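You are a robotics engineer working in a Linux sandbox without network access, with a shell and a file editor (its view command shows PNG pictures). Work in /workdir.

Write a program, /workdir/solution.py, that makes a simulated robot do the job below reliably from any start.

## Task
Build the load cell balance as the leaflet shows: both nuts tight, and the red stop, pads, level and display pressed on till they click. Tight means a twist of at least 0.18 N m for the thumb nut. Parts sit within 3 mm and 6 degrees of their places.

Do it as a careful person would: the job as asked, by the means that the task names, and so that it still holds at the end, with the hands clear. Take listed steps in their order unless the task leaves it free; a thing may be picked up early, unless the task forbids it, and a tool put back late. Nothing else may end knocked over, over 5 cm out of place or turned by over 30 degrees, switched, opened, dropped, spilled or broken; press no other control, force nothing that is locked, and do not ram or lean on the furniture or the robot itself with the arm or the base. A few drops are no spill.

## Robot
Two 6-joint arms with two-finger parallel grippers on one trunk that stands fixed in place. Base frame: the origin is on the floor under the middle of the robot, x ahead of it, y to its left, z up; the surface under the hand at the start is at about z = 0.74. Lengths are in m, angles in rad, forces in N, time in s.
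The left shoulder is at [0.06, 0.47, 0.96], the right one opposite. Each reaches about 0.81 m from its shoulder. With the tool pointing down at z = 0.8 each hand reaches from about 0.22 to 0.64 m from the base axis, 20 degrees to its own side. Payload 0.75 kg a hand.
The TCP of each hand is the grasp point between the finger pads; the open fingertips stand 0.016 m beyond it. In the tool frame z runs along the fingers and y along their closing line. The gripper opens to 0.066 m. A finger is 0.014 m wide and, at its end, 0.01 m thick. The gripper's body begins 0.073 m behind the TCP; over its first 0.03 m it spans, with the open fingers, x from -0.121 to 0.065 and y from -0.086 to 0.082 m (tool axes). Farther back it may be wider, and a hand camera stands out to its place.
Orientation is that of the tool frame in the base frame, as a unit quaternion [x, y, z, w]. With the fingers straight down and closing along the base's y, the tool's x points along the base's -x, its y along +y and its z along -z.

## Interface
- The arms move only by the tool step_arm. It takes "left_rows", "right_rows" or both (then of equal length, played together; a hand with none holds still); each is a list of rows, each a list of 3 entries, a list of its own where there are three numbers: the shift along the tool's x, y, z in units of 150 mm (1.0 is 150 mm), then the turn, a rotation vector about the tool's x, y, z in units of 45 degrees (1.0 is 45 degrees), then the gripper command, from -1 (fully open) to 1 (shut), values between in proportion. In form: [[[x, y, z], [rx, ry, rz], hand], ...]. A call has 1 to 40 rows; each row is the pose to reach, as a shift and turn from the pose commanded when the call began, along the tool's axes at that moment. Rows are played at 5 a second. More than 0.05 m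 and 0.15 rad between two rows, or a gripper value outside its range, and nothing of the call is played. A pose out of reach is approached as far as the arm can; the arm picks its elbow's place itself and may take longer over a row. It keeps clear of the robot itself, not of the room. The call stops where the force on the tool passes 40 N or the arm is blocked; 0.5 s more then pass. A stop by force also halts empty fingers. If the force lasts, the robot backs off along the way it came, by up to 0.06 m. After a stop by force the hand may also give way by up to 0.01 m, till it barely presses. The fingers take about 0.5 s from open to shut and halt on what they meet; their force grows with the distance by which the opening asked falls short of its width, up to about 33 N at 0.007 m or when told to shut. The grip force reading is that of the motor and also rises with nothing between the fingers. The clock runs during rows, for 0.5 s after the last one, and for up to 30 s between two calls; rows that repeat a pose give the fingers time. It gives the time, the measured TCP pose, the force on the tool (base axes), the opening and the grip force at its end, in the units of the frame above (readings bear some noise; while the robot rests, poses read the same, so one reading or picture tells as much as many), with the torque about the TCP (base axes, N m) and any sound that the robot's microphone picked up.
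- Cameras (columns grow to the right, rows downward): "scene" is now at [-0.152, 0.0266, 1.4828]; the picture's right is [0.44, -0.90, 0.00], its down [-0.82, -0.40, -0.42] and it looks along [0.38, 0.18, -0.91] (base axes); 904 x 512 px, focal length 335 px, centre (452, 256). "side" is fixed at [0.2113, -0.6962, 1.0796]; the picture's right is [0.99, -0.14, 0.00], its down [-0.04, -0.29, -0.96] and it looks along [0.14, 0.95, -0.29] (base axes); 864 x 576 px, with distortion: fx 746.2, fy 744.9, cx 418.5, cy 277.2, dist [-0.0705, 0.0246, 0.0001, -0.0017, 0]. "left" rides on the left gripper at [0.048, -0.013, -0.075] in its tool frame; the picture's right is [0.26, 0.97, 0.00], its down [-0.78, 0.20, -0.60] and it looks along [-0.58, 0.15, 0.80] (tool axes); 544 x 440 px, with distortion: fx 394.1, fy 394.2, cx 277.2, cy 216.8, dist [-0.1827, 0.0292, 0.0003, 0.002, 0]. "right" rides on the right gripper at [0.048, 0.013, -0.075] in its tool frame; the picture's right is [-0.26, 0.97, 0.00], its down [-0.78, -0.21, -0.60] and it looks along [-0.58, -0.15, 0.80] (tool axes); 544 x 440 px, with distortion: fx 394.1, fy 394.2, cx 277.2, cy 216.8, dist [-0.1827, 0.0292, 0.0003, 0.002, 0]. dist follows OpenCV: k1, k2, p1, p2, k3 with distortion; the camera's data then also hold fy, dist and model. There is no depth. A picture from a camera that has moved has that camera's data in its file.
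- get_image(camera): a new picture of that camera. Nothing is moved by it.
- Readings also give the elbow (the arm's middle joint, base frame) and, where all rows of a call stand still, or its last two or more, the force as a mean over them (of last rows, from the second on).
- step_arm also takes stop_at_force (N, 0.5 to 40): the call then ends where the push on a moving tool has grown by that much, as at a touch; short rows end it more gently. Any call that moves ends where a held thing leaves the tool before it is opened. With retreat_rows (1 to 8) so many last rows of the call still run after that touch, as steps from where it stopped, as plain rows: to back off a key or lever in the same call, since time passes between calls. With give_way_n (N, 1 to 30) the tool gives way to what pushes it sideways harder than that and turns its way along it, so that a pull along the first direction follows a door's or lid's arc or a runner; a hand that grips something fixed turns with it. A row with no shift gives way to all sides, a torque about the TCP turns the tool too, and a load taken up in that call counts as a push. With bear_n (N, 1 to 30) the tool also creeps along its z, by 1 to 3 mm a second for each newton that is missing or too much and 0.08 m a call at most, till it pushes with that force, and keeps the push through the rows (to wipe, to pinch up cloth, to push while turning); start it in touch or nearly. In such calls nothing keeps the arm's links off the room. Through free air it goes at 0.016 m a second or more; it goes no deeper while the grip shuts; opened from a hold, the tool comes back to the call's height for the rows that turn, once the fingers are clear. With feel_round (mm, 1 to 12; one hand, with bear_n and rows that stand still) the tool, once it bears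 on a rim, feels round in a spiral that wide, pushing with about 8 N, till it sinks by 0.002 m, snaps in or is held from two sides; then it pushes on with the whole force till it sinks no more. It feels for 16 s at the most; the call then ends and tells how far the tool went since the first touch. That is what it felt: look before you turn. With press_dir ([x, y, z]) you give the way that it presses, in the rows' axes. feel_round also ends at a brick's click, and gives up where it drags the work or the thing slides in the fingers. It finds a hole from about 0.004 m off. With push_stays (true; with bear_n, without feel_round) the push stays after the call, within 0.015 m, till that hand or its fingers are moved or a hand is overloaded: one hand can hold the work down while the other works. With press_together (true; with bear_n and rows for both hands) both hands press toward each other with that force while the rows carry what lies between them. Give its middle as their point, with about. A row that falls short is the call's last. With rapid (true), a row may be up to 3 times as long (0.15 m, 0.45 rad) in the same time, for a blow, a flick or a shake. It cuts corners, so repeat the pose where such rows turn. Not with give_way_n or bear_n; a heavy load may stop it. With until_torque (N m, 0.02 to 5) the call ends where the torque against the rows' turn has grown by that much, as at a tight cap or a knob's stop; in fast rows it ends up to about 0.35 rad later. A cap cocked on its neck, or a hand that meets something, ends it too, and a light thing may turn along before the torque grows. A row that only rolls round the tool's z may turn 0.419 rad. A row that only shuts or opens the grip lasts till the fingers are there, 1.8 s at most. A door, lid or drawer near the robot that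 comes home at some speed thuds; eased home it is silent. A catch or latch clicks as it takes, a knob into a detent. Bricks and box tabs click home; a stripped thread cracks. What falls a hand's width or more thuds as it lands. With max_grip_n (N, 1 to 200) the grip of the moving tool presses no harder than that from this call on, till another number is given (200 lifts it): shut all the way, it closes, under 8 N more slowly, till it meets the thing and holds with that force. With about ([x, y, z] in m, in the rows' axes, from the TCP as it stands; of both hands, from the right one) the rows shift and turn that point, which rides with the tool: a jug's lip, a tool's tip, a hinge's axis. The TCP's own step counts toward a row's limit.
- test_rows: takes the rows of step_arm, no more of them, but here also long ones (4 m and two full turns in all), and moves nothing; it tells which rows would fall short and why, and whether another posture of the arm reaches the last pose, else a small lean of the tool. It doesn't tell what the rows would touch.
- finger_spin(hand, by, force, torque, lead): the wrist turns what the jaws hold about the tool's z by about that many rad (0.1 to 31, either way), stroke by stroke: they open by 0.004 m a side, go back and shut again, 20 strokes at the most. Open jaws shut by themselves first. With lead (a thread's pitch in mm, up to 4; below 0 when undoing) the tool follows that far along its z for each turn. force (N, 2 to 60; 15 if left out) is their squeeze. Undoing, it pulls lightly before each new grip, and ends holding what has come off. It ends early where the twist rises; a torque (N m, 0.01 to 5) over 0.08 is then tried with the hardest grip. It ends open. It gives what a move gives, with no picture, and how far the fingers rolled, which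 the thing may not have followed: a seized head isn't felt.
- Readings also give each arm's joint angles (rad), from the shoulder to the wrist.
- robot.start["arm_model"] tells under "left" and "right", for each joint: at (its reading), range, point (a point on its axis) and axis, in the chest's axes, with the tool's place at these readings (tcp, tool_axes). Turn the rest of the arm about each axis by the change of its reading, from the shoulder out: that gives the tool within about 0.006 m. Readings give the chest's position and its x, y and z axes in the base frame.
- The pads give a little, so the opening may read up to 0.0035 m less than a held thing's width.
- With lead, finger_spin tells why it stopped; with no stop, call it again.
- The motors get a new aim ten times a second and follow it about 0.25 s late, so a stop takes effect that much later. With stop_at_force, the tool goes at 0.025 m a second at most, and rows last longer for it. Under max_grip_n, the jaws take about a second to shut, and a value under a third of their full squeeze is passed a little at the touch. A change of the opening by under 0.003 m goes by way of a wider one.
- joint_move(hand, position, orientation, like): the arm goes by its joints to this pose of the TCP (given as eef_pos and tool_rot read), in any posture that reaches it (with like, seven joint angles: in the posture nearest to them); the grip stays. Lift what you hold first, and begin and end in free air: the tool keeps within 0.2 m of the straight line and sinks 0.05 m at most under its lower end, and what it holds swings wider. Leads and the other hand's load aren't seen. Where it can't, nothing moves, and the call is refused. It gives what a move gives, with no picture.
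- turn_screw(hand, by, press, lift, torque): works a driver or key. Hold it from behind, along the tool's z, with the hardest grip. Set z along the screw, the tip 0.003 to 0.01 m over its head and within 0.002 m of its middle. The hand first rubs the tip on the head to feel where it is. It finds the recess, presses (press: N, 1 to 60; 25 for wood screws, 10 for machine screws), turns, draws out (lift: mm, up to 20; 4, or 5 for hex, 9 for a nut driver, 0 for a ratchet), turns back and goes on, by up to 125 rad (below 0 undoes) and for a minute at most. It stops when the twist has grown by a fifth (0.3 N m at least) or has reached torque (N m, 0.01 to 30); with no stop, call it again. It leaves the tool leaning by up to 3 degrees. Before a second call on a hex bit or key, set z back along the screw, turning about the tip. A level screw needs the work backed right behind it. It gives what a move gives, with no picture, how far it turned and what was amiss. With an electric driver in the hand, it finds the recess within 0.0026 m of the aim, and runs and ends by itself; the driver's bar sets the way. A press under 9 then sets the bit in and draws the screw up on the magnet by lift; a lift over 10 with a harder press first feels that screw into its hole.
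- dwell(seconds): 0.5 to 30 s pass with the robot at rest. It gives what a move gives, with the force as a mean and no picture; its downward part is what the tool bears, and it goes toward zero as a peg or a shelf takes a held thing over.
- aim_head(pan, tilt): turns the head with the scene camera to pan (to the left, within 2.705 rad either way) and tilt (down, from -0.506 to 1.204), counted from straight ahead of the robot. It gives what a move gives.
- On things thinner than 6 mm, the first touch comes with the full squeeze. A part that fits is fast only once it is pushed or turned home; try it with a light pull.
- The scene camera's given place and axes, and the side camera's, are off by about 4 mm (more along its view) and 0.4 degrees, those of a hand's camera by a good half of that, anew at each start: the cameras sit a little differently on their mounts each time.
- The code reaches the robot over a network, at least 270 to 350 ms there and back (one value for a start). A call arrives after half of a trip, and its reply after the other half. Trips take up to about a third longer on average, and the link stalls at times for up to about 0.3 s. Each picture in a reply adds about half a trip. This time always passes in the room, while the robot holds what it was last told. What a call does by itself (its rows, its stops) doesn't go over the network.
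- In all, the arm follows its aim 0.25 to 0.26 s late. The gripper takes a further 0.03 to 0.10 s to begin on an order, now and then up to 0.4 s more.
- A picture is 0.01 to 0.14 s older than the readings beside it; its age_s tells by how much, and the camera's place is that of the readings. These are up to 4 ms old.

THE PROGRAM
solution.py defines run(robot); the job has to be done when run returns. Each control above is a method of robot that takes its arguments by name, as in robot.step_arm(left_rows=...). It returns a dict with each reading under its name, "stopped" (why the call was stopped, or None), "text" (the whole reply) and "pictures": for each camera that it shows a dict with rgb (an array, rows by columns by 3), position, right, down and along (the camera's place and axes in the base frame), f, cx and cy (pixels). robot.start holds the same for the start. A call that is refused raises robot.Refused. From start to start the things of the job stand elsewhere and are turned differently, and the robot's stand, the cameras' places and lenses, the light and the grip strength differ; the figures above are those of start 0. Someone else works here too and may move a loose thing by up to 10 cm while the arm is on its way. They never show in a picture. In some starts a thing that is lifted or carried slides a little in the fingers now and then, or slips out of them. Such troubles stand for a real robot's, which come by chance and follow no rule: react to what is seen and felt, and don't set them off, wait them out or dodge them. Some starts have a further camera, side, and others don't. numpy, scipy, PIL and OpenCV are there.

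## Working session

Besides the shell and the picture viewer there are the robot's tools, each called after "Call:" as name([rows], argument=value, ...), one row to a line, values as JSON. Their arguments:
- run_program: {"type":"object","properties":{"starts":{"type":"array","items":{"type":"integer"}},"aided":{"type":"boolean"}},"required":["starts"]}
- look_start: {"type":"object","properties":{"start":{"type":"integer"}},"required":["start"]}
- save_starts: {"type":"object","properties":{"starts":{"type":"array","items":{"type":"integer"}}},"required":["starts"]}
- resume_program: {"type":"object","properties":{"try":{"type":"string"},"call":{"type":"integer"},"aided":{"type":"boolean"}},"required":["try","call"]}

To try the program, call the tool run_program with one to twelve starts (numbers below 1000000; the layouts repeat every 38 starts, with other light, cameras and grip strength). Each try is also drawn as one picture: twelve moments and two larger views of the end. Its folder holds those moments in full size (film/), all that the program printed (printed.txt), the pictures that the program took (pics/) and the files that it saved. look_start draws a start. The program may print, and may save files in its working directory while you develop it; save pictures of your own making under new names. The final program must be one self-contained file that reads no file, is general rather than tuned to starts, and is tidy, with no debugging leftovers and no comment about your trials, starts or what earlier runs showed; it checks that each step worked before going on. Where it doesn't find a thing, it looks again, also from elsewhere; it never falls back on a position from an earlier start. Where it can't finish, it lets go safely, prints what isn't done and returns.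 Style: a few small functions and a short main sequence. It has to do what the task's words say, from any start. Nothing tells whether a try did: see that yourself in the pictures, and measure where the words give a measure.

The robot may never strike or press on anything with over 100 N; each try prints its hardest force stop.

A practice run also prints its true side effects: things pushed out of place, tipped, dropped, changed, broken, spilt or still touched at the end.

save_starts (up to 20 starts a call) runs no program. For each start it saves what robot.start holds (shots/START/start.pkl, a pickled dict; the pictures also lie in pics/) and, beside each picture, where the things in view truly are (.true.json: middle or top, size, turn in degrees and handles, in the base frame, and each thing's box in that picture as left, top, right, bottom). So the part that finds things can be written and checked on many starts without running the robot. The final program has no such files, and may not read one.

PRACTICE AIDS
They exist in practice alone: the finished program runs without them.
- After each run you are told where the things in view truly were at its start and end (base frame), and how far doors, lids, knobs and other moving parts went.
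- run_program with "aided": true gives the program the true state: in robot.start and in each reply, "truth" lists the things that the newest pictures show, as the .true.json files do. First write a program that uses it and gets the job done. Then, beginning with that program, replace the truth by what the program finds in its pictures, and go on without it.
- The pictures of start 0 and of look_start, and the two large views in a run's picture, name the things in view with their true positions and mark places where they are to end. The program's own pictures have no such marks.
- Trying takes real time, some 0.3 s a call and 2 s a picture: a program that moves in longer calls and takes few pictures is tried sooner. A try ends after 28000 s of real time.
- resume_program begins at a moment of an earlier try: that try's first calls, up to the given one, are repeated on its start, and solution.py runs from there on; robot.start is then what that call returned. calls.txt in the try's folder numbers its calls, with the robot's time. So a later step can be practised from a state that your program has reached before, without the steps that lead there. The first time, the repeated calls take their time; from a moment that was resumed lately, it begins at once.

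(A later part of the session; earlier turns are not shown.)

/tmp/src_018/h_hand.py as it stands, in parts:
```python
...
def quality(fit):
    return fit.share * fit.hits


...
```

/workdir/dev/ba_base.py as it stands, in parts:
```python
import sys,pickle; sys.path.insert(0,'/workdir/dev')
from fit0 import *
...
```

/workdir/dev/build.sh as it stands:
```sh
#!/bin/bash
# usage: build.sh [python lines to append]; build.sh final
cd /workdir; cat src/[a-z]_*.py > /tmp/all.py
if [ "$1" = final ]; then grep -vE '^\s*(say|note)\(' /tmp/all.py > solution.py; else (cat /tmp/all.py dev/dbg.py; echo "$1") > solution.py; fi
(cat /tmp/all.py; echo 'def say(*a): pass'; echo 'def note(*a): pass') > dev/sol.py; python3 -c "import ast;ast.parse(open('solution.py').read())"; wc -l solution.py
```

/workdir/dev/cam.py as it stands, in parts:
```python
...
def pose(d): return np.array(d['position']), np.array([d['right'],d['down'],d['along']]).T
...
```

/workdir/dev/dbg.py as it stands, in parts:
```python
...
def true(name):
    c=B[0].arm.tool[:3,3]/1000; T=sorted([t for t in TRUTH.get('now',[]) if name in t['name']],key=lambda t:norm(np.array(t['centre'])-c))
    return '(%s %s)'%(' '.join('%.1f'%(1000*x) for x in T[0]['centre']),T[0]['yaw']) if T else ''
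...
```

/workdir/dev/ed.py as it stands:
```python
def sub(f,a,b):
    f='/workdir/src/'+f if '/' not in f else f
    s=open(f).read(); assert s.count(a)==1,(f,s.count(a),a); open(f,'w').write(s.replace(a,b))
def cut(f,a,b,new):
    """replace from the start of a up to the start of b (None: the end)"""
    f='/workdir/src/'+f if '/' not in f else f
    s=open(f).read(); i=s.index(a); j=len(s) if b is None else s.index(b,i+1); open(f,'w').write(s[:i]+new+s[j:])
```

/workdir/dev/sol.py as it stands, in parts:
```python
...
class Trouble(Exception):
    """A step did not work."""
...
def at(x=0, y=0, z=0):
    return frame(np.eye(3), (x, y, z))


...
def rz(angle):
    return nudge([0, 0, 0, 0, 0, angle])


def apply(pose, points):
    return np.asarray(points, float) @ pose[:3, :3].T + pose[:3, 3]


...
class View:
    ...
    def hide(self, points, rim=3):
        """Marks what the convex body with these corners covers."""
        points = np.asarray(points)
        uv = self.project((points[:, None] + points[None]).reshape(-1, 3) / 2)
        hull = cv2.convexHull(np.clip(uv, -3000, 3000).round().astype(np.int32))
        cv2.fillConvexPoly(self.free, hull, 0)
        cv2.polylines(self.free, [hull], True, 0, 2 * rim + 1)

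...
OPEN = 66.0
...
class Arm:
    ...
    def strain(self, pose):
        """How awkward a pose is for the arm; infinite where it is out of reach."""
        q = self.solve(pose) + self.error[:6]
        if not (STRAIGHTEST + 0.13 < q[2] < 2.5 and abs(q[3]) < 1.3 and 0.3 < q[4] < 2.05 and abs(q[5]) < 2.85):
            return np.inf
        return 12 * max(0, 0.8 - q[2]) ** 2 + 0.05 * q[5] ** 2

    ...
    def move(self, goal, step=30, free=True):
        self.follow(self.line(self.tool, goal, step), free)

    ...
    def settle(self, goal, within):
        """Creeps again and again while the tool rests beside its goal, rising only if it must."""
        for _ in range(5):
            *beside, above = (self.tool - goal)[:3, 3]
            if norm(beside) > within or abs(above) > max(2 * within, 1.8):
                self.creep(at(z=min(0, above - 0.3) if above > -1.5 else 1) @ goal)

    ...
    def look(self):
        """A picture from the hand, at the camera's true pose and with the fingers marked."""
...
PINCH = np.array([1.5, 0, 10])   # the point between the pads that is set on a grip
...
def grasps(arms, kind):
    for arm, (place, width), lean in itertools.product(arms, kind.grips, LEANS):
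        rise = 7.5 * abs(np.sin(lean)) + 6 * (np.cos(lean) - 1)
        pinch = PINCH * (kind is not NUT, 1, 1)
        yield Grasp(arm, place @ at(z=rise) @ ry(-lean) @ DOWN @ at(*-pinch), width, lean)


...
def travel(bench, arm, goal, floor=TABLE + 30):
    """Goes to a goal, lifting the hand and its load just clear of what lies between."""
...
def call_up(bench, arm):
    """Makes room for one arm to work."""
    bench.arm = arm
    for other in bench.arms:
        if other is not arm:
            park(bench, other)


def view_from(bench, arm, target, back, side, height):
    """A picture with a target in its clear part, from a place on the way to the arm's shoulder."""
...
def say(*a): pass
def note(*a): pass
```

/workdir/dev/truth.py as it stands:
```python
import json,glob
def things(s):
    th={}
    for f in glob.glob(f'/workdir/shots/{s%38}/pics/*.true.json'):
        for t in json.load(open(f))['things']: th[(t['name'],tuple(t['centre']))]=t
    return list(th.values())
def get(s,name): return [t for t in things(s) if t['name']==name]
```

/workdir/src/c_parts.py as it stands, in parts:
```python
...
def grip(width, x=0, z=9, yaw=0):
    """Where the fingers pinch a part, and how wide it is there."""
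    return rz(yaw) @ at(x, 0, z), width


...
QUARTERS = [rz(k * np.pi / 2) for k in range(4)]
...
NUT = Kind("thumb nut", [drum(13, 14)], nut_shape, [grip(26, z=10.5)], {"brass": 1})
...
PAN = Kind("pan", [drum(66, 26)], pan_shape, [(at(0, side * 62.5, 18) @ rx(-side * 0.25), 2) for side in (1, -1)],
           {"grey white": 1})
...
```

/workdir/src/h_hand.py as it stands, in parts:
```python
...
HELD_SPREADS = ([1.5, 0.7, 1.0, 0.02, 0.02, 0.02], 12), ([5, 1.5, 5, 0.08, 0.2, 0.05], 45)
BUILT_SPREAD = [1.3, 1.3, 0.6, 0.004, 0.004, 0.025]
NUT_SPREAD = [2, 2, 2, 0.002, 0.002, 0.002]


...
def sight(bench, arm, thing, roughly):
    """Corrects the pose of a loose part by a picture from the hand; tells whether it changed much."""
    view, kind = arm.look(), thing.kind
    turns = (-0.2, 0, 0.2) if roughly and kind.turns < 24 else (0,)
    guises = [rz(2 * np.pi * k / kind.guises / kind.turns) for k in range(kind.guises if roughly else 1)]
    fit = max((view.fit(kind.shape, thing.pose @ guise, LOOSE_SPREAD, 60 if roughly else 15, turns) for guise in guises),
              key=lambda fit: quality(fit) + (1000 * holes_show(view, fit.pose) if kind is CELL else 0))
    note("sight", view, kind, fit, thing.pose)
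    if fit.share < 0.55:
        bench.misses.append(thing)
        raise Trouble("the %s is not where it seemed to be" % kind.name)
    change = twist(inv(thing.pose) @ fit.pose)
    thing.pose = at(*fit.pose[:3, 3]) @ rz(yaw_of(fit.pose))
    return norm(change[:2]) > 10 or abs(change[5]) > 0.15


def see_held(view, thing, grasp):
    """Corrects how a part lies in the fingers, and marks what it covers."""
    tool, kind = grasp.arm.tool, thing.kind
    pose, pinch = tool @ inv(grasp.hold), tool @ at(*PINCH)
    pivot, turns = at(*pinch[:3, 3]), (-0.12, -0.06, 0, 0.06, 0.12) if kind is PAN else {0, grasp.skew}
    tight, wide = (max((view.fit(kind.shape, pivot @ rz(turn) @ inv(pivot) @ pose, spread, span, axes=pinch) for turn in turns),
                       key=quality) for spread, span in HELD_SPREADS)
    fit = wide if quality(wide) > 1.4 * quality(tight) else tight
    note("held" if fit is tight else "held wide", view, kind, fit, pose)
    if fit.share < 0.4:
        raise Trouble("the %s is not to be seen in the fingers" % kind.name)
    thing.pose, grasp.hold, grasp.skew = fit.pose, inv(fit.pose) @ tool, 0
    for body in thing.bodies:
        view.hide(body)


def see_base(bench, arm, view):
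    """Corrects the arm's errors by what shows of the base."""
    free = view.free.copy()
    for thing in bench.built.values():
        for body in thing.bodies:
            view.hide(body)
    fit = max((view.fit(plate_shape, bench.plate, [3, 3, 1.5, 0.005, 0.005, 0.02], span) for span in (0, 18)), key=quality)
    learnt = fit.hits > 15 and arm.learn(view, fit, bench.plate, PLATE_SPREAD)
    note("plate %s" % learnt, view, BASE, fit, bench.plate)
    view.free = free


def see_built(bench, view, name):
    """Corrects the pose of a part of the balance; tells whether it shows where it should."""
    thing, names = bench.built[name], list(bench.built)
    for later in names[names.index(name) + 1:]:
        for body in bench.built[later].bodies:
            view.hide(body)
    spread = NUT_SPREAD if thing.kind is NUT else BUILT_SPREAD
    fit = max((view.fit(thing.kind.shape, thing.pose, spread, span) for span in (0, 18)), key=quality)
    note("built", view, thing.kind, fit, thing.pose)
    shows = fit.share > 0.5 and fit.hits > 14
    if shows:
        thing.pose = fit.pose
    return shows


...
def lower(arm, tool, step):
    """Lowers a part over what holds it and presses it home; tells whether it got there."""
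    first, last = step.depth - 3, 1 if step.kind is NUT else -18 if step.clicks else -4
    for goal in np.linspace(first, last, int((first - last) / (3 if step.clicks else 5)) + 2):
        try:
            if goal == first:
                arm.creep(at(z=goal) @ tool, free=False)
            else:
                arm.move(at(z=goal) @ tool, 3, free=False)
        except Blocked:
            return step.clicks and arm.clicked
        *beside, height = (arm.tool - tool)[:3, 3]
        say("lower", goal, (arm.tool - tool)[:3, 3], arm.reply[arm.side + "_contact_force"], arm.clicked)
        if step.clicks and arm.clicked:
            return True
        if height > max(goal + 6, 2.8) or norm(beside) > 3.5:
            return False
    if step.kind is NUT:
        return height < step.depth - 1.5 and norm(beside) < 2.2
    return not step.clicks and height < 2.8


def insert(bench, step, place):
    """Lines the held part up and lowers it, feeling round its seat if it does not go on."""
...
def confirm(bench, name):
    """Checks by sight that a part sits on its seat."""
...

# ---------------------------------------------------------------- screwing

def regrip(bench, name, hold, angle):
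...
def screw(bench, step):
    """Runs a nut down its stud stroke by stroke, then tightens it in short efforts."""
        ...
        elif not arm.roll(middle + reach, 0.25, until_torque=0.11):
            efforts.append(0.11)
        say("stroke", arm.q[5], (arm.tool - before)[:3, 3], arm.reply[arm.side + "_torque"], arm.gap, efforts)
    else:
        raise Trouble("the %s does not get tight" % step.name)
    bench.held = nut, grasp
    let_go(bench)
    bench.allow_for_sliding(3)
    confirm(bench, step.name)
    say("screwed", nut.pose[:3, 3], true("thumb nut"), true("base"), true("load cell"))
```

```bash
cd /workdir; cat > /tmp/e.py <<'E'
import sys; sys.path.insert(0,'/workdir/dev')
from ed import *
sub('h_hand.py','if fit.share < 0.55:','if fit.share < (0.7 if kind is PAN else 0.55):')
cut('h_hand.py','def see_held(','def see_base(','''def see_held(view, thing, grasp):
    """Corrects how a part lies in the fingers, and marks what it covers.  Of the pan, too little shows."""
    tool, kind = grasp.arm.tool, thing.kind
    thing.pose, pinch = tool @ inv(grasp.hold), tool @ at(*PINCH)
    if kind is not PAN:
        tight, wide = (max((view.fit(kind.shape, thing.pose @ rz(turn), spread, span, axes=pinch) for turn in {0, grasp.skew}),
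                           key=quality) for spread, span in HELD_SPREADS)
        fit = wide if quality(wide) > 1.4 * quality(tight) else tight
        note("held" if fit is tight else "held wide", view, kind, fit, thing.pose)
        if fit.share < 0.4:
            raise Trouble("the %s is not to be seen in the fingers" % kind.name)
        thing.pose, grasp.hold, grasp.skew = fit.pose, inv(fit.pose) @ tool, 0
    for body in thing.bodies:
        view.hide(body)


''')
sub('h_hand.py','''NUT_SPREAD = [2, 2, 2, 0.002, 0.002, 0.002]
''','''PLAY = {NUT: ([2, 2, 2, 0.002, 0.002, 0.002], 18), PAN: ([6, 6, 3, 0.06, 0.06, 0.01], 36)}
''')
sub('h_hand.py','''    spread = NUT_SPREAD if thing.kind is NUT else BUILT_SPREAD
    fit = max((view.fit(thing.kind.shape, thing.pose, spread, span) for span in (0, 18)), key=quality)
''','''    spread, widest = PLAY.get(thing.kind, (BUILT_SPREAD, 18))
    fit = max((view.fit(thing.kind.shape, thing.pose, spread, span) for span in (0, widest)), key=quality)
''')
sub('h_hand.py','''    first, last = step.depth - 3, 1 if step.kind is NUT else -18 if step.clicks else -4
''','''    first, last = step.depth - 3, 1 if step.kind in (NUT, PAN) else -18 if step.clicks else -4
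''')
sub('h_hand.py','''    return not step.clicks and height < 2.8
''','''    return step.kind is PAN or not step.clicks and height < 2.8
''')
sub('h_hand.py','''# ---------------------------------------------------------------- screwing
''','''def push_pan(bench, seat, offset):
    """Straddles the pan's rim where it ought to be, and brings it there by nearly shutting the fingers."""
    heading = np.arctan2(offset[1], offset[0])
    goal = at(*seat[:3, 3] + (0, 0, 3)) @ rz(heading) @ at(-1.2)
    options = [(grasp, goal @ turn @ grasp.hold) for grasp in grasps(bench.arms, PAN) for turn in QUARTERS[1::2]]
    grasp, tool = min(options, key=lambda option: option[0].arm.strain(at(z=20) @ option[1]) + 4 * option[0].lean ** 2
                      + (option[0].arm is not bench.arm))
    arm, opening = grasp.arm, 16 + 2 * norm(offset)
    call_up(bench, arm)
    arm.opening = opening
    travel(bench, arm, at(z=25) @ tool)
    see_base(bench, arm, arm.look())
    arm.move(tool, 6)
    arm.settle(tool, 0.8)
    arm.grip(5)
    say("pushed", arm.side, grasp.lean, (arm.tool - tool)[:3, 3], arm.gap)
    arm.grip(14)
    arm.move(at(z=30) @ arm.tool, 8)


def centre_pan(bench, step):
    """Looks down on the pan, and pushes it by its rim till it has dropped over the pads."""
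    pan, seat = bench.built[step.name], bench.seat(step)
    for side in 0, 0, 40, -40, 0, 40, -40:
        arm = bench.arm
        arm.opening = OPEN
        view = view_from(bench, arm, apply(seat, (0, 0, 26)), 20, side, 240)
        see_base(bench, arm, view)
        if see_built(bench, view, step.name):
            *offset, height = apply(pan.pose, (0, 0, 13)) - apply(seat, (0, 0, 13))
            say("pan off", np.array(offset), height, np.degrees(np.arccos(pan.pose[2, 2])), true("round pan"), true("carrier"))
            if norm(offset) < 1.8:
                return
            push_pan(bench, seat, offset)
    raise Trouble("the pan does not drop over the pads")


# ---------------------------------------------------------------- screwing
''')
sub('i_job.py','''    confirm(bench, step.name)
    if step.kind is NUT:
        screw(bench, step)
''','''    if step.kind is PAN:
        return centre_pan(bench, step)
    confirm(bench, step.name)
    if step.kind is NUT:
        screw(bench, step)
''')
E
python3 /tmp/e.py; dev/build.sh; (timeout 560 dev/py dev/plan_off.py 22 21 26 30 10 37 1 2 4 5 6 7 8 9 11 12 13 14 15 > /tmp/p1.txt & timeout 560 dev/py dev/plan_off.py 0 3 16 17 18 19 20 23 24 25 27 28 29 31 32 33 34 35 36 > /tmp/p2.txt; wait); cat /tmp/p1.txt /tmp/p2.txt | cut -c1-260
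```

```text
1485 solution.py
22 [465.  30.] 36s stop:L25 spacer:L0 cell:[pad]R40>L10 nut:L0 spacer:L25 carrier:R25 nut:L15 p1:R15 p2:L25 p3:L10 p4:L15 level:L25 display:FAIL pan:R0
21 [465. -20.] 53s stop:L40>R15 spacer:L10 cell:L20 nut:L5 spacer:L10w>R15 carrier:R10 nut:L10>R7 p1:R5 p2:R20 p3:L20 p4:L25 level:L10>R5 display:R35>L10 pan:R2
26 [465.  30.] 40s stop:L20 spacer:L10 cell:L10 nut:L20>L0 spacer:L25 carrier:R25 nut:R40>L15 p1:R15 p2:L25 p3:L10 p4:L30 level:L20 display:R15>L5 pan:R0
30 [465.  80.] 22s stop:L25 spacer:L0 cell:L0 nut:L0 spacer:L15 carrier:R15>L7 nut:L7 p1:L20 p2:L20 p3:L2 p4:L25 level:L15 display:L0 pan:R10
10 [365. -70.] 54s stop:R30 spacer:L2 cell:L15 nut:L2 spacer:L25 carrier:R0 nut:L15>R0 p1:R10 p2:L10>R2 p3:L15 p4:L20 level:L10>R0 display:R10 pan:R0
37 [365. -70.] 62s stop:L25 spacer:L2 cell:L15 nut:L0 spacer:L10w>R2 carrier:R0 nut:L25>R0 p1:R-8 p2:L10>R2 p3:L20 p4:L25 level:R20 display:R-8 pan:R0
1 [415.  30.] 34s stop:L10 spacer:L0 cell:L0 nut:L0 spacer:L15 carrier:[display]L30s-0.6>R10 nut:L7 p1:R15 p2:L20 p3:L5 p4:L20 level:L15 display:L2 pan:R0
2 [415.  80.] 33s stop:L0 spacer:L0 cell:L0 nut:L0 spacer:L2 carrier:R25 nut:L0 p1:L10 p2:L10 p3:R20>L5 p4:R40>L2 level:L15 display:L35>L0 pan:R2
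4 [415. -20.] 41s stop:L20 spacer:L0 cell:L10 nut:L0 spacer:L25 carrier:R0 nut:L10>R2 p1:R15 p2:[display]R25>R20 p3:L15 p4:L25 level:L25 display:R-16 pan:R0
5 [415.  30.] 54s stop:L10 spacer:L0 cell:L0 nut:L0 spacer:L15 carrier:R10 nut:L30>L7 p1:R5 p2:[display]R25>L20 p3:L2 p4:R40>L5 level:L35>R5 display:R0>L0 pan:R0
6 [415. -20.] 39s stop:L20 spacer:L0 cell:L10 nut:L20>L0 spacer:L20 carrier:R0 nut:L35>R2 p1:R2 p2:R15 p3:L15 p4:L30 level:L25 display:R35>R10 pan:R0
7 [415.  80.] 43s stop:L5 spacer:L0 cell:L0 nut:L0 spacer:L2 carrier:[display]L40>R25 nut:L30>L0 p1:L10 p2:L10 p3:L0 p4:L0 level:L15 display:L0 pan:R2
0 [365. 130.] 40s stop:L0 spacer:L0 cell:L0 nut:L0 spacer:L0 carrier:L15 nut:L0 p1:L2 p2:L0 p3:R10>L0 p4:R25 level:L2 display:L-16 pan:R2
3 [415. -20.] 35s stop:L20 spacer:L0 cell:L10 nut:L0 spacer:L25 carrier:R0 nut:L2>R2 p1:R0 p2:L25 p3:L15 p4:L15 level:L25 display:R40s-0.6>L2 pan:R0
16 [415. -20.] 43s stop:L20 spacer:L0 cell:L10 nut:L0 spacer:L25 carrier:[display]R35>R0 nut:L2>R2 p1:R20 p2:L25 p3:L15 p4:R40>R5 level:L25 display:R-16 pan:R0
17 [415.  80.] 28s stop:L7 spacer:L5 cell:L0 nut:L0 spacer:L7 carrier:R25 nut:L0 p1:L10 p2:L10 p3:L0 p4:L20 level:L5 display:R-8>L20 pan:R2
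18 [415. 130.] 43s stop:L2 spacer:L2 cell:L0 nut:L0 spacer:L0 carrier:[pad]L25>L10 nut:L0 p1:L2 p2:L2 p3:L0 p4:L35>L5 level:L2 display:L25 pan:R15
19 [365. 130.] 27s stop:L2 spacer:L0 cell:L0 nut:L0 spacer:L0 carrier:L15 nut:L0 p1:L2 p2:L0 p3:L5 p4:L25 level:L0 display:L-8 pan:R0
20 [415.  80.] 38s stop:L5 spacer:L0 cell:L0 nut:L0 spacer:L20 carrier:[display]L40>R25 nut:L0 p1:L10 p2:L10 p3:L0 p4:L0 level:L5 display:L0 pan:R2
23 [415.  80.] 31s stop:L5 spacer:L0 cell:L0 nut:L0 spacer:L15 carrier:R25 nut:L2 p1:L10 p2:L10 p3:L0 p4:L10 level:L5 display:L40>L0 pan:R0
24 [415. -20.] 49s stop:L30 spacer:L0 cell:L10 nut:L0 spacer:L25 carrier:R0 nut:L2>R2 p1:L5>R5 p2:L30 p3:L15 p4:L25 level:L25 display:R-16 pan:R0
25 [415.  80.] 44s stop:L5 spacer:L0 cell:L0 nut:L0 spacer:L15 carrier:[display]L30s-0.3>R25 nut:L0 p1:L10 p2:L10 p3:L30 p4:R25 level:L10 display:L0 pan:R2
27 [415. 180.] 40s stop:L0 spacer:L5 cell:L0 nut:L0 spacer:L0 carrier:R0>L15 nut:L0 p1:L0 p2:L2 p3:L7 p4:L20 level:L0 display:L15 pan:R0>L0
28 [415.  80.] 41s stop:L5 spacer:L0 cell:L0 nut:L0 spacer:L2 carrier:R25 nut:R35>L0 p1:L10 p2:L10 p3:L0 p4:L0 level:L10 display:L40s-0.6>L2 pan:R0
29 [365.  80.] 34s stop:L0 spacer:L0 cell:L0 nut:L0 spacer:L0 carrier:R15 nut:L0 p1:L5 p2:L15 p3:L20 p4:L25 level:L0 display:L10 pan:R0
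```

```bash
cd /workdir; cp dev/sol.py /tmp/sol_keep.py; (nohup dev/py dev/plan_off.py 8 9 11 12 13 14 15 31 32 33 34 35 36 > /tmp/p3.txt 2>&1 &)
```

```text
(no output)
```

Call:
run_program(starts=[78,80,81,82,83,85,87,88,91,92,93,94], aided=true)

```text
start 78: the program ran to its end; ended at 1476 s after 634 calls; force stops 0; side effects: none; picture: runs/028_start78/film.png
truly, at the start (base frame, m): blue spacer middle [0.499, 0.259, 0.746], turned 107.0 degrees; bar load cell middle [0.34, 0.315, 0.765], turned -90.0 degrees; blue spacer middle [0.53, 0.384, 0.746], turned -81.0 degrees; pan carrier middle [0.357, -0.166, 0.748], turned -65.0 degrees; round pan middle [0.554, -0.202, 0.753], turned -105.0 degrees; overload stop middle [0.299, 0.248, 0.746], turned 171.0 degrees; thumb nut middle [0.579, 0.361, 0.747], turned -164.0 degrees; thumb nut middle [0.434, 0.468, 0.747], turned -112.0 degrees; bubble level middle [0.67, 0.371, 0.748], turned 120.0 degrees; display module middle [0.612, 0.122, 0.751], turned 109.0 degrees; pan pad middle [0.293, 0.399, 0.749], turned 147.0 degrees; pan pad middle [0.577, 0.006, 0.749], turned 68.0 degrees; pan pad middle [0.47, 0.342, 0.749], turned -39.0 degrees; pan pad middle [0.536, -0.059, 0.749], turned -30.0 degrees; blue weight case middle [0.35, 0.53, 0.748], turned -84.0 degrees; red weight tin middle [0.445, 0.535, 0.748], turned -102.0 degrees
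truly, at the end (base frame, m): blue spacer middle [0.436, 0.163, 0.76], turned 90.0 degrees; bar load cell middle [0.437, 0.111, 0.791], turned -90.0 degrees; blue spacer middle [0.437, 0.057, 0.794], turned -90.0 degrees; pan carrier middle [0.437, 0.058, 0.808], turned -90.0 degrees; round pan middle [0.437, 0.058, 0.835], turned -48.0 degrees; overload stop middle [0.436, 0.058, 0.76], turned 125.0 degrees; thumb nut middle [0.436, 0.164, 0.795], turned 136.0 degrees; thumb nut middle [0.437, 0.058, 0.816], turned -114.0 degrees; bubble level middle [0.36, -0.015, 0.762], turned 104.0 degrees; display module middle [0.36, 0.15, 0.765], turned -89.0 degrees; pan pad middle [0.436, 0.104, 0.818], turned 118.0 degrees; pan pad middle [0.483, 0.058, 0.818], turned 53.0 degrees; pan pad middle [0.391, 0.058, 0.818], turned -55.0 degrees; pan pad middle [0.437, 0.012, 0.818], turned -16.0 degrees; check weight body middle [0.435, -0.51, 0.788], turned -90.0 degrees; blue weight case middle [0.35, 0.53, 0.748], turned -84.0 degrees
1052 pad 3: the pad cannot be set as it is held
1476 The balance is built.

start 80: the program ran to its end; ended at 1479 s after 663 calls; force stops 0; side effects: none; picture: runs/028_start80/film.png
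truly, at the start (base frame, m): blue spacer middle [0.386, 0.191, 0.746], turned 106.0 degrees; bar load cell middle [0.334, 0.307, 0.765], turned 61.0 degrees; blue spacer middle [0.313, 0.146, 0.746], turned -33.0 degrees; pan carrier middle [0.362, -0.27, 0.748], turned -153.0 degrees; round pan middle [0.532, -0.289, 0.753], turned -88.0 degrees; overload stop middle [0.518, 0.196, 0.746], turned -89.0 degrees; thumb nut middle [0.61, 0.258, 0.747], turned -166.0 degrees; thumb nut middle [0.469, 0.299, 0.747], turned 121.0 degrees; bubble level middle [0.517, 0.239, 0.748], turned 33.0 degrees; display module middle [0.564, -0.06, 0.751], turned 60.0 degrees; pan pad middle [0.532, 0.033, 0.749], turned -169.0 degrees; pan pad middle [0.603, -0.128, 0.749], turned -87.0 degrees; pan pad middle [0.558, -0.127, 0.749], turned 141.0 degrees; pan pad middle [0.546, 0.111, 0.749], turned -48.0 degrees; balance base middle [0.415, -0.02, 0.768], turned -90.0 degrees; green tipped slug middle [0.355, -0.46, 0.76], turned 0.0 degrees
truly, at the end (base frame, m): blue spacer middle [0.437, -0.042, 0.794], turned 90.0 degrees; bar load cell middle [0.436, 0.011, 0.791], turned -90.0 degrees; blue spacer middle [0.436, 0.064, 0.76], turned -89.0 degrees; pan carrier middle [0.437, -0.042, 0.808], turned -90.0 degrees; round pan middle [0.437, -0.042, 0.835], turned -54.0 degrees; overload stop middle [0.437, -0.042, 0.76], turned -89.0 degrees; thumb nut middle [0.437, -0.042, 0.816], turned -152.0 degrees; thumb nut middle [0.436, 0.064, 0.795], turned 64.0 degrees; bubble level middle [0.36, -0.115, 0.762], turned 3.0 degrees; display module middle [0.36, 0.05, 0.765], turned -90.0 degrees; pan pad middle [0.483, -0.042, 0.818], turned -140.0 degrees; pan pad middle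 [0.437, -0.088, 0.818], turned -60.0 degrees; pan pad middle [0.391, -0.042, 0.818], turned 127.0 degrees; pan pad middle [0.437, 0.004, 0.818], turned -77.0 degrees; green tipped slug middle [0.355, -0.46, 0.76], turned 0.0 degrees; yellow tipped slug middle [0.4, -0.46, 0.76], turned 0.0 degrees
209 load cell: the load cell is not where it seemed to be
1479 The balance is built.

start 81: the program ran to its end; ended at 2269 s after 963 calls; force stops 0; side effects: none; picture: runs/028_start81/film.png
truly, at the start (base frame, m): blue spacer middle [0.619, 0.302, 0.746], turned 37.0 degrees; bar load cell middle [0.32, 0.325, 0.765], turned -123.0 degrees; blue spacer middle [0.496, 0.229, 0.746], turned -35.0 degrees; pan carrier middle [0.366, -0.19, 0.748], turned 172.0 degrees; round pan middle [0.537, -0.249, 0.753], turned 160.0 degrees; overload stop middle [0.533, 0.308, 0.746], turned -27.0 degrees; thumb nut middle [0.624, 0.114, 0.747], turned 50.0 degrees; thumb nut middle [0.405, 0.29, 0.747], turned -8.0 degrees; bubble level middle [0.555, 0.021, 0.748], turned -14.0 degrees; display module middle [0.556, -0.056, 0.751], turned 15.0 degrees; pan pad middle [0.447, 0.43, 0.749], turned 39.0 degrees; pan pad middle [0.628, -0.035, 0.749], turned -25.0 degrees; pan pad middle [0.471, -0.129, 0.749], turned -27.0 degrees; pan pad middle [0.573, 0.129, 0.749], turned 49.0 degrees; balance base middle [0.415, 0.03, 0.768], turned -90.0 degrees; green tipped slug middle [0.355, -0.41, 0.76], turned 0.0 degrees
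truly, at the end (base frame, m): blue spacer middle [0.437, 0.008, 0.794], turned 91.0 degrees; bar load cell middle [0.436, 0.062, 0.791], turned -89.0 degrees; blue spacer middle [0.435, 0.114, 0.76], turned -89.0 degrees; pan carrier middle [0.437, 0.008, 0.808], turned -89.0 degrees; round pan middle [0.437, 0.007, 0.835], turned -154.0 degrees; overload stop middle [0.436, 0.008, 0.76], turned -57.0 degrees; thumb nut middle [0.437, 0.009, 0.816], turned -6.0 degrees; thumb nut middle [0.436, 0.114, 0.795], turned -46.0 degrees; bubble level middle [0.36, -0.064, 0.762], turned 16.0 degrees; display module middle [0.36, 0.101, 0.765], turned -89.0 degrees; pan pad middle [0.437, 0.054, 0.818], turned 162.0 degrees; pan pad middle [0.483, 0.009, 0.818], turned -9.0 degrees; pan pad middle [0.391, 0.008, 0.818], turned -71.0 degrees; pan pad middle [0.438, -0.038, 0.818], turned 4.0 degrees; green tipped slug middle [0.355, -0.41, 0.76], turned 0.0 degrees; check weight body middle [0.435, -0.56, 0.788], turned -90.0 degrees
660 carrier: the carrier is not where it seemed to be
1070 second nut: the second nut does not go on
1857 pad 3: the pad 3 does not go on
2269 The balance is built.

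start 82: the program ran to its end; ended at 2488 s after 1083 calls; force stops 0; side effects: none; picture: runs/028_start82/film.png
truly, at the start (base frame, m): blue spacer middle [0.469, 0.289, 0.746], turned -37.0 degrees; bar load cell middle [0.329, 0.236, 0.765], turned -90.0 degrees; blue spacer middle [0.391, 0.218, 0.746], turned -62.0 degrees; pan carrier middle [0.327, -0.248, 0.748], turned -3.0 degrees; round pan middle [0.519, -0.263, 0.753], turned -169.0 degrees; overload stop middle [0.529, 0.273, 0.746], turned -66.0 degrees; thumb nut middle [0.634, 0.107, 0.747], turned 51.0 degrees; thumb nut middle [0.671, 0.32, 0.747], turned -158.0 degrees; bubble level middle [0.448, 0.165, 0.748], turned -107.0 degrees; display module middle [0.598, -0.088, 0.751], turned -106.0 degrees; pan pad middle [0.298, 0.039, 0.749], turned -118.0 degrees; pan pad middle [0.643, 0.276, 0.749], turned -63.0 degrees; pan pad middle [0.287, 0.089, 0.749], turned -89.0 degrees; pan pad middle [0.59, 0.058, 0.749], turned 18.0 degrees; balance base middle [0.415, -0.02, 0.768], turned -90.0 degrees; blue weight case middle [0.35, 0.43, 0.748], turned -84.0 degrees
truly, at the end (base frame, m): blue spacer middle [0.435, 0.065, 0.76], turned -89.0 degrees; bar load cell middle [0.436, 0.012, 0.791], turned -88.0 degrees; blue spacer middle [0.438, -0.042, 0.794], turned -89.0 degrees; pan carrier middle [0.437, -0.041, 0.808], turned 91.0 degrees; round pan middle [0.436, -0.041, 0.835], turned -130.0 degrees; overload stop middle [0.436, -0.041, 0.76], turned -111.0 degrees; thumb nut middle [0.437, -0.041, 0.816], turned 90.0 degrees; thumb nut middle [0.434, 0.065, 0.795], turned 119.0 degrees; bubble level middle [0.36, -0.114, 0.762], turned -92.0 degrees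; display module middle [0.358, 0.051, 0.765], turned -89.0 degrees; pan pad middle [0.391, -0.042, 0.818], turned -103.0 degrees; pan pad middle [0.483, -0.04, 0.818], turned -68.0 degrees; pan pad middle [0.437, 0.005, 0.818], turned -103.0 degrees; pan pad middle [0.438, -0.087, 0.818], turned 61.0 degrees; green tipped slug middle [0.355, -0.46, 0.76], turned 0.0 degrees; yellow tipped slug middle [0.4, -0.46, 0.76], turned 0.0 degrees
661 first nut: the first nut does not get tight
784 second spacer: the spacer is not where it seemed to be
1673 pad 3: the pad 3 does not go on
1961 pad 4: the pad 4 does not go on
2145 pad 4: the pad 4 does not go on
2487 The balance is built.

start 83: the program ran to its end; ended at 1677 s after 738 calls; force stops 0; side effects: none; picture: runs/028_start83/film.png
truly, at the start (base frame, m): blue spacer middle [0.384, 0.392, 0.746], turned 115.0 degrees; bar load cell middle [0.417, 0.254, 0.765], turned 173.0 degrees; blue spacer middle [0.477, 0.338, 0.746], turned 110.0 degrees; pan carrier middle [0.388, -0.135, 0.748], turned 19.0 degrees; round pan middle [0.54, -0.155, 0.753], turned 0.0 degrees; overload stop middle [0.545, 0.166, 0.746], turned 75.0 degrees; thumb nut middle [0.532, 0.299, 0.747], turned 38.0 degrees; thumb nut middle [0.546, 0.08, 0.747], turned 143.0 degrees; bubble level middle [0.589, 0.178, 0.748], turned 6.0 degrees; display module middle [0.566, -0.008, 0.751], turned 128.0 degrees; pan pad middle [0.422, 0.47, 0.749], turned 151.0 degrees; pan pad middle [0.299, 0.191, 0.749], turned -18.0 degrees; pan pad middle [0.488, 0.433, 0.749], turned 5.0 degrees; pan pad middle [0.299, -0.032, 0.749], turned -137.0 degrees; balance base middle [0.415, 0.08, 0.768], turned -90.0 degrees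; blue weight case middle [0.35, 0.53, 0.748], turned -84.0 degrees
truly, at the end (base frame, m): blue spacer middle [0.438, 0.057, 0.794], turned 90.0 degrees; bar load cell middle [0.437, 0.11, 0.791], turned -90.0 degrees; blue spacer middle [0.437, 0.163, 0.76], turned 90.0 degrees; pan carrier middle [0.437, 0.058, 0.808], turned 90.0 degrees; round pan middle [0.436, 0.056, 0.835], turned 1.0 degrees; overload stop middle [0.437, 0.057, 0.76], turned 77.0 degrees; thumb nut middle [0.436, 0.163, 0.795], turned 24.0 degrees; thumb nut middle [0.437, 0.057, 0.816], turned 163.0 degrees; bubble level middle [0.36, -0.015, 0.762], turned -21.0 degrees; display module middle [0.36, 0.15, 0.765], turned -90.0 degrees; pan pad middle [0.483, 0.058, 0.818], turned 47.0 degrees; pan pad middle [0.391, 0.057, 0.818], turned -45.0 degrees; pan pad middle [0.437, 0.104, 0.818], turned -54.0 degrees; pan pad middle [0.437, 0.012, 0.818], turned 164.0 degrees; check weight body middle [0.435, -0.51, 0.788], turned -90.0 degrees; blue weight case middle [0.35, 0.53, 0.748], turned -84.0 degrees
1477 level: the level does not go on
1676 The balance is built.

start 85: the program ran to its end; ended at 1318 s after 586 calls; force stops 0; side effects: none; picture: runs/028_start85/film.png
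truly, at the start (base frame, m): blue spacer middle [0.338, 0.247, 0.746], turned 134.0 degrees; bar load cell middle [0.359, 0.395, 0.765], turned 93.0 degrees; blue spacer middle [0.536, 0.378, 0.746], turned 140.0 degrees; pan carrier middle [0.347, -0.196, 0.748], turned 173.0 degrees; round pan middle [0.517, -0.164, 0.753], turned -134.0 degrees; overload stop middle [0.553, 0.08, 0.746], turned 81.0 degrees; thumb nut middle [0.433, 0.326, 0.747], turned 180.0 degrees; thumb nut middle [0.497, 0.273, 0.747], turned 4.0 degrees; bubble level middle [0.613, 0.433, 0.748], turned -118.0 degrees; display module middle [0.561, -0.01, 0.751], turned -92.0 degrees; pan pad middle [0.515, 0.436, 0.749], turned 159.0 degrees; pan pad middle [0.458, 0.365, 0.749], turned 79.0 degrees; pan pad middle [0.59, 0.297, 0.749], turned 106.0 degrees; pan pad middle [0.392, 0.261, 0.749], turned 143.0 degrees; balance base middle [0.415, 0.08, 0.768], turned -90.0 degrees; blue weight case middle [0.35, 0.53, 0.748], turned -84.0 degrees
truly, at the end (base frame, m): blue spacer middle [0.435, 0.058, 0.794], turned 90.0 degrees; bar load cell middle [0.436, 0.111, 0.791], turned -90.0 degrees; blue spacer middle [0.437, 0.163, 0.76], turned 90.0 degrees; pan carrier middle [0.436, 0.058, 0.808], turned -90.0 degrees; round pan middle [0.436, 0.057, 0.835], turned -72.0 degrees; overload stop middle [0.436, 0.057, 0.76], turned 125.0 degrees; thumb nut middle [0.435, 0.058, 0.816], turned 71.0 degrees; thumb nut middle [0.436, 0.163, 0.795], turned -42.0 degrees; bubble level middle [0.36, -0.015, 0.762], turned -177.0 degrees; display module middle [0.36, 0.15, 0.765], turned -90.0 degrees; pan pad middle [0.436, 0.104, 0.818], turned 99.0 degrees; pan pad middle [0.436, 0.012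, 0.818], turned 51.0 degrees; pan pad middle [0.39, 0.058, 0.818], turned 47.0 degrees; pan pad middle [0.482, 0.058, 0.818], turned 128.0 degrees; check weight body middle [0.435, -0.51, 0.788], turned -90.0 degrees; blue weight case middle [0.35, 0.53, 0.748], turned -84.0 degrees
1318 The balance is built.

start 87: the program ran to its end; ended at 1349 s after 626 calls; force stops 0; side effects: none; picture: runs/028_start87/film.png
truly, at the start (base frame, m): blue spacer middle [0.668, 0.388, 0.746], turned 61.0 degrees; bar load cell middle [0.374, 0.354, 0.765], turned -11.0 degrees; blue spacer middle [0.384, 0.26, 0.746], turned -116.0 degrees; pan carrier middle [0.437, -0.141, 0.748], turned -87.0 degrees; round pan middle [0.586, -0.202, 0.753], turned 83.0 degrees; overload stop middle [0.574, 0.453, 0.746], turned 24.0 degrees; thumb nut middle [0.626, 0.146, 0.747], turned -108.0 degrees; thumb nut middle [0.567, 0.172, 0.747], turned 69.0 degrees; bubble level middle [0.614, 0.206, 0.748], turned -87.0 degrees; display module middle [0.616, -0.082, 0.751], turned -160.0 degrees; pan pad middle [0.482, 0.386, 0.749], turned 167.0 degrees; pan pad middle [0.542, 0.31, 0.749], turned -84.0 degrees; pan pad middle [0.439, 0.264, 0.749], turned 32.0 degrees; pan pad middle [0.539, 0.114, 0.749], turned -151.0 degrees; balance base middle [0.415, 0.08, 0.768], turned -90.0 degrees; red weight tin middle [0.445, 0.535, 0.748], turned -102.0 degrees
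truly, at the end (base frame, m): blue spacer middle [0.436, 0.058, 0.794], turned 90.0 degrees; bar load cell middle [0.436, 0.111, 0.791], turned -90.0 degrees; blue spacer middle [0.436, 0.163, 0.76], turned -90.0 degrees; pan carrier middle [0.436, 0.058, 0.808], turned -90.0 degrees; round pan middle [0.435, 0.058, 0.835], turned 143.0 degrees; overload stop middle [0.437, 0.057, 0.76], turned 10.0 degrees; thumb nut middle [0.436, 0.058, 0.816], turned 174.0 degrees; thumb nut middle [0.437, 0.163, 0.795], turned 38.0 degrees; bubble level middle [0.36, -0.015, 0.762], turned -72.0 degrees; display module middle [0.361, 0.15, 0.765], turned -90.0 degrees; pan pad middle [0.39, 0.058, 0.818], turned 152.0 degrees; pan pad middle [0.436, 0.012, 0.818], turned -115.0 degrees; pan pad middle [0.436, 0.104, 0.818], turned 1.0 degrees; pan pad middle [0.482, 0.058, 0.818], turned -150.0 degrees; check weight body middle [0.435, -0.51, 0.788], turned -90.0 degrees; blue weight case middle [0.35, 0.53, 0.748], turned -84.0 degrees
1349 The balance is built.

start 88: the program ran to its end; ended at 1412 s after 630 calls; force stops 0; side effects: none; picture: runs/028_start88/film.png
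truly, at the start (base frame, m): blue spacer middle [0.608, 0.312, 0.746], turned -33.0 degrees; bar load cell middle [0.36, 0.305, 0.765], turned -88.0 degrees; blue spacer middle [0.429, 0.358, 0.746], turned -178.0 degrees; pan carrier middle [0.412, -0.182, 0.748], turned 173.0 degrees; round pan middle [0.555, -0.202, 0.753], turned 0.0 degrees; overload stop middle [0.594, 0.171, 0.746], turned -168.0 degrees; thumb nut middle [0.295, 0.362, 0.747], turned -48.0 degrees; thumb nut middle [0.598, 0.482, 0.747], turned -46.0 degrees; bubble level middle [0.545, 0.242, 0.748], turned 174.0 degrees; display module middle [0.599, 0.072, 0.751], turned -88.0 degrees; pan pad middle [0.304, -0.059, 0.749], turned -89.0 degrees; pan pad middle [0.301, 0.049, 0.749], turned 36.0 degrees; pan pad middle [0.478, -0.082, 0.749], turned 125.0 degrees; pan pad middle [0.529, 0.098, 0.749], turned -21.0 degrees; balance base middle [0.415, 0.08, 0.768], turned -90.0 degrees; green tipped slug middle [0.355, -0.36, 0.76], turned 0.0 degrees
truly, at the end (base frame, m): blue spacer middle [0.437, 0.057, 0.794], turned -90.0 degrees; bar load cell middle [0.436, 0.111, 0.791], turned -90.0 degrees; blue spacer middle [0.437, 0.163, 0.76], turned 90.0 degrees; pan carrier middle [0.436, 0.058, 0.808], turned -90.0 degrees; round pan middle [0.555, -0.202, 0.753], turned 0.0 degrees; overload stop middle [0.437, 0.057, 0.76], turned -122.0 degrees; thumb nut middle [0.436, 0.058, 0.816], turned -90.0 degrees; thumb nut middle [0.436, 0.163, 0.795], turned -114.0 degrees; bubble level middle [0.36, -0.015, 0.762], turned 144.0 degrees; display module middle [0.36, 0.15, 0.765], turned -90.0 degrees; pan pad middle [0.436, 0.012, 0.818], turned -31.0 degrees; pan pad middle [0.482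, 0.058, 0.818], turned -12.0 degrees; pan pad middle [0.39, 0.058, 0.818], turned 108.0 degrees; pan pad middle [0.437, 0.104, 0.818], turned -21.0 degrees; check weight body middle [0.435, -0.51, 0.788], turned -90.0 degrees; blue weight case middle [0.35, 0.53, 0.748], turned -84.0 degrees
1345 pan: the pan is not where it seemed to be
1363 pan: the pan is not where it seemed to be
1387 pan: the pan is not where it seemed to be
1398 pan: no pan is to be seen within reach
1398 pan: no pan is to be seen within reach
1398 pan: no pan is to be seen within reach
1398 pan: no pan is to be seen within reach
1398 Not done: pan

start 91: the program ran to its end; ended at 2326 s after 988 calls; force stops 0; side effects: none; picture: runs/028_start91/film.png
truly, at the start (base frame, m): blue spacer middle [0.478, 0.23, 0.746], turned -104.0 degrees; bar load cell middle [0.295, 0.174, 0.765], turned -91.0 degrees; blue spacer middle [0.595, 0.05, 0.746], turned -54.0 degrees; pan carrier middle [0.403, -0.308, 0.748], turned 50.0 degrees; round pan middle [0.614, -0.32, 0.753], turned -90.0 degrees; overload stop middle [0.577, 0.263, 0.746], turned -139.0 degrees; thumb nut middle [0.412, 0.221, 0.747], turned -72.0 degrees; thumb nut middle [0.449, 0.338, 0.747], turned -62.0 degrees; bubble level middle [0.526, 0.185, 0.748], turned -97.0 degrees; display module middle [0.608, -0.167, 0.751], turned 4.0 degrees; pan pad middle [0.303, -0.035, 0.749], turned -149.0 degrees; pan pad middle [0.666, 0.247, 0.749], turned -160.0 degrees; pan pad middle [0.388, 0.145, 0.749], turned 102.0 degrees; pan pad middle [0.449, 0.16, 0.749], turned 16.0 degrees; balance base middle [0.415, -0.02, 0.768], turned -90.0 degrees; green tipped slug middle [0.355, -0.46, 0.76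], turned 0.0 degrees
truly, at the end (base frame, m): blue spacer middle [0.436, 0.063, 0.76], turned -89.0 degrees; bar load cell middle [0.437, 0.011, 0.791], turned -90.0 degrees; blue spacer middle [0.437, -0.042, 0.794], turned -90.0 degrees; pan carrier middle [0.437, -0.042, 0.808], turned 90.0 degrees; round pan middle [0.435, -0.044, 0.835], turned -48.0 degrees; overload stop middle [0.437, -0.042, 0.76], turned 176.0 degrees; thumb nut middle [0.437, -0.042, 0.816], turned -61.0 degrees; thumb nut middle [0.436, 0.064, 0.795], turned -117.0 degrees; bubble level middle [0.36, -0.115, 0.762], turned -111.0 degrees; display module middle [0.36, 0.05, 0.765], turned -89.0 degrees; pan pad middle [0.391, -0.042, 0.818], turned -135.0 degrees; pan pad middle [0.483, -0.042, 0.818], turned 66.0 degrees; pan pad middle [0.437, 0.004, 0.818], turned 87.0 degrees; pan pad middle [0.437, -0.088, 0.818], turned 61.0 degrees; green tipped slug middle [0.355, -0.46, 0.76], turned 0.0 degrees; yellow tipped slug middle [0.4, -0.46, 0.76], turned 0.0 degrees
1433 pad 4: the pad 4 does not go on
1566 pad 4: the pad has slid in the fingers
1722 pad 4: the pad 4 does not go on
1896 pad 4: the pad 4 does not go on
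2040 pad 4: the pad 4 does not go on
2326 The balance is built.

start 92: the program ran to its end; ended at 2444 s after 1047 calls; force stops 0; side effects: none; picture: runs/028_start92/film.png
truly, at the start (base frame, m): blue spacer middle [0.41, 0.162, 0.746], turned -170.0 degrees; bar load cell middle [0.337, 0.22, 0.765], turned -91.0 degrees; blue spacer middle [0.569, 0.194, 0.746], turned -45.0 degrees; pan carrier middle [0.372, -0.241, 0.748], turned -118.0 degrees; round pan middle [0.564, -0.287, 0.753], turned 13.0 degrees; overload stop middle [0.51, 0.216, 0.746], turned 31.0 degrees; thumb nut middle [0.464, 0.236, 0.747], turned -36.0 degrees; thumb nut middle [0.453, 0.299, 0.747], turned 167.0 degrees; bubble level middle [0.417, 0.227, 0.748], turned 0.0 degrees; display module middle [0.551, -0.002, 0.751], turned 54.0 degrees; pan pad middle [0.29, 0.164, 0.749], turned 71.0 degrees; pan pad middle [0.588, 0.273, 0.749], turned 36.0 degrees; pan pad middle [0.646, -0.102, 0.749], turned -150.0 degrees; pan pad middle [0.278, 0.125, 0.749], turned 70.0 degrees; balance base middle [0.415, -0.02, 0.768], turned -90.0 degrees; blue weight case middle [0.35, 0.43, 0.748], turned -84.0 degrees
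truly, at the end (base frame, m): blue spacer middle [0.436, 0.061, 0.76], turned 90.0 degrees; bar load cell middle [0.436, 0.008, 0.791], turned -91.0 degrees; blue spacer middle [0.436, -0.045, 0.794], turned -90.0 degrees; pan carrier middle [0.436, -0.045, 0.808], turned -90.0 degrees; round pan middle [0.435, -0.047, 0.835], turned 48.0 degrees; overload stop middle [0.435, -0.045, 0.76], turned -1.0 degrees; thumb nut middle [0.436, 0.061, 0.795], turned -94.0 degrees; thumb nut middle [0.436, -0.045, 0.816], turned -60.0 degrees; bubble level middle [0.357, -0.116, 0.762], turned 16.0 degrees; display module middle [0.36, 0.049, 0.765], turned -91.0 degrees; pan pad middle [0.39, -0.045, 0.818], turned 71.0 degrees; pan pad middle [0.436, 0.001, 0.818], turned -8.0 degrees; pan pad middle [0.482, -0.045, 0.818], turned -134.0 degrees; pan pad middle [0.436, -0.091, 0.818], turned 25.0 degrees; green tipped slug middle [0.355, -0.46, 0.76], turned 0.0 degrees; yellow tipped slug middle [0.4, -0.46, 0.76], turned 0.0 degrees
274 first nut: the thumb nut is not where it seemed to be
837 carrier: the carrier does not go on
994 carrier: the carrier does not go on
1282 second nut: the second nut does not go on
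1332 second nut: the arm was stopped in row 8 (right hand): the held thing left the tool
1842 pad 2: the pad 2 does not go on
2268 display: the display does not go on
2444 The balance is built.

start 93: the program ran to its end; ended at 1731 s after 756 calls; force stops 1, the hardest at 40 N; side effects: none; picture: runs/028_start93/film.png
truly, at the start (base frame, m): blue spacer middle [0.618, 0.342, 0.746], turned 1.0 degrees; bar load cell middle [0.367, 0.324, 0.765], turned -98.0 degrees; blue spacer middle [0.552, 0.154, 0.746], turned 163.0 degrees; pan carrier middle [0.333, -0.24, 0.748], turned 133.0 degrees; round pan middle [0.564, -0.17, 0.753], turned -35.0 degrees; overload stop middle [0.587, 0.204, 0.746], turned -106.0 degrees; thumb nut middle [0.539, 0.245, 0.747], turned 30.0 degrees; thumb nut middle [0.501, 0.397, 0.747], turned -66.0 degrees; bubble level middle [0.605, 0.425, 0.748], turned -107.0 degrees; display module middle [0.368, -0.114, 0.751], turned 177.0 degrees; pan pad middle [0.555, 0.105, 0.749], turned 170.0 degrees; pan pad middle [0.31, 0.314, 0.749], turned -58.0 degrees; pan pad middle [0.559, 0.354, 0.749], turned 87.0 degrees; pan pad middle [0.487, 0.299, 0.749], turned -13.0 degrees; balance base middle [0.415, 0.08, 0.768], turned -90.0 degrees; green tipped slug middle [0.355, -0.36, 0.76], turned 0.0 degrees
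truly, at the end (base frame, m): blue spacer middle [0.437, 0.163, 0.76], turned -90.0 degrees; bar load cell middle [0.437, 0.11, 0.791], turned -90.0 degrees; blue spacer middle [0.438, 0.057, 0.794], turned 90.0 degrees; pan carrier middle [0.438, 0.057, 0.808], turned -90.0 degrees; round pan middle [0.438, 0.058, 0.835], turned 25.0 degrees; overload stop middle [0.437, 0.057, 0.76], turned -92.0 degrees; thumb nut middle [0.437, 0.163, 0.795], turned -9.0 degrees; thumb nut middle [0.437, 0.057, 0.816], turned -141.0 degrees; bubble level middle [0.36, -0.015, 0.762], turned -168.0 degrees; display module middle [0.361, 0.15, 0.765], turned -90.0 degrees; pan pad middle [0.392, 0.057, 0.818], turned -159.0 degrees; pan pad middle [0.438, 0.103, 0.818], turned -89.0 degrees; pan pad middle [0.438, 0.011, 0.818], turned 56.0 degrees; pan pad middle [0.484, 0.057, 0.818], turned -43.0 degrees; check weight body middle [0.435, -0.51, 0.788], turned -90.0 degrees; blue weight case middle [0.35, 0.53, 0.748], turned -84.0 degrees
1374 level: the arm was stopped in row 1 (left hand): the force on the tool passed its limit at 40 N (the readings are from after the stop)
1417 level: the fingers missed the level
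1456 level: the fingers missed the level
1730 The balance is built.

start 94: the program ran to its end; ended at 1407 s after 665 calls; force stops 0; side effects: none; picture: runs/028_start94/film.png
truly, at the start (base frame, m): blue spacer middle [0.617, 0.413, 0.746], turned -1.0 degrees; bar load cell middle [0.312, 0.371, 0.765], turned -99.0 degrees; blue spacer middle [0.386, 0.295, 0.746], turned -16.0 degrees; pan carrier middle [0.35, -0.081, 0.748], turned 12.0 degrees; round pan middle [0.524, -0.145, 0.753], turned -5.0 degrees; overload stop middle [0.438, 0.314, 0.746], turned -92.0 degrees; thumb nut middle [0.299, 0.213, 0.747], turned -178.0 degrees; thumb nut middle [0.535, 0.336, 0.747], turned 161.0 degrees; bubble level middle [0.58, 0.25, 0.748], turned 35.0 degrees; display module middle [0.617, 0.159, 0.751], turned 14.0 degrees; pan pad middle [0.583, 0.343, 0.749], turned -153.0 degrees; pan pad middle [0.594, 0.038, 0.749], turned -4.0 degrees; pan pad middle [0.524, 0.047, 0.749], turned 91.0 degrees; pan pad middle [0.506, 0.293, 0.749], turned 95.0 degrees; balance base middle [0.415, 0.13, 0.768], turned -90.0 degrees; green tipped slug middle [0.355, -0.31, 0.76], turned 0.0 degrees
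truly, at the end (base frame, m): blue spacer middle [0.437, 0.107, 0.794], turned -90.0 degrees; bar load cell middle [0.436, 0.16, 0.791], turned -90.0 degrees; blue spacer middle [0.436, 0.212, 0.76], turned -90.0 degrees; pan carrier middle [0.437, 0.107, 0.808], turned 91.0 degrees; round pan middle [0.435, 0.105, 0.835], turned 41.0 degrees; overload stop middle [0.436, 0.107, 0.76], turned -122.0 degrees; thumb nut middle [0.437, 0.107, 0.816], turned 107.0 degrees; thumb nut middle [0.436, 0.213, 0.795], turned 87.0 degrees; bubble level middle [0.359, 0.035, 0.762], turned 36.0 degrees; display module middle [0.36, 0.2, 0.765], turned -90.0 degrees; pan pad middle [0.391, 0.106, 0.818], turned 133.0 degrees; pan pad middle [0.483, 0.108, 0.818], turned -38.0 degrees; pan pad middle [0.438, 0.061, 0.818], turned 15.0 degrees; pan pad middle [0.436, 0.153, 0.818], turned 50.0 degrees; check weight body middle [0.435, -0.46, 0.788], turned -90.0 degrees; blue weight case middle [0.35, 0.58, 0.748], turned -84.0 degrees
1077 pad 3: the pad 3 does not go on
1407 The balance is built.
```

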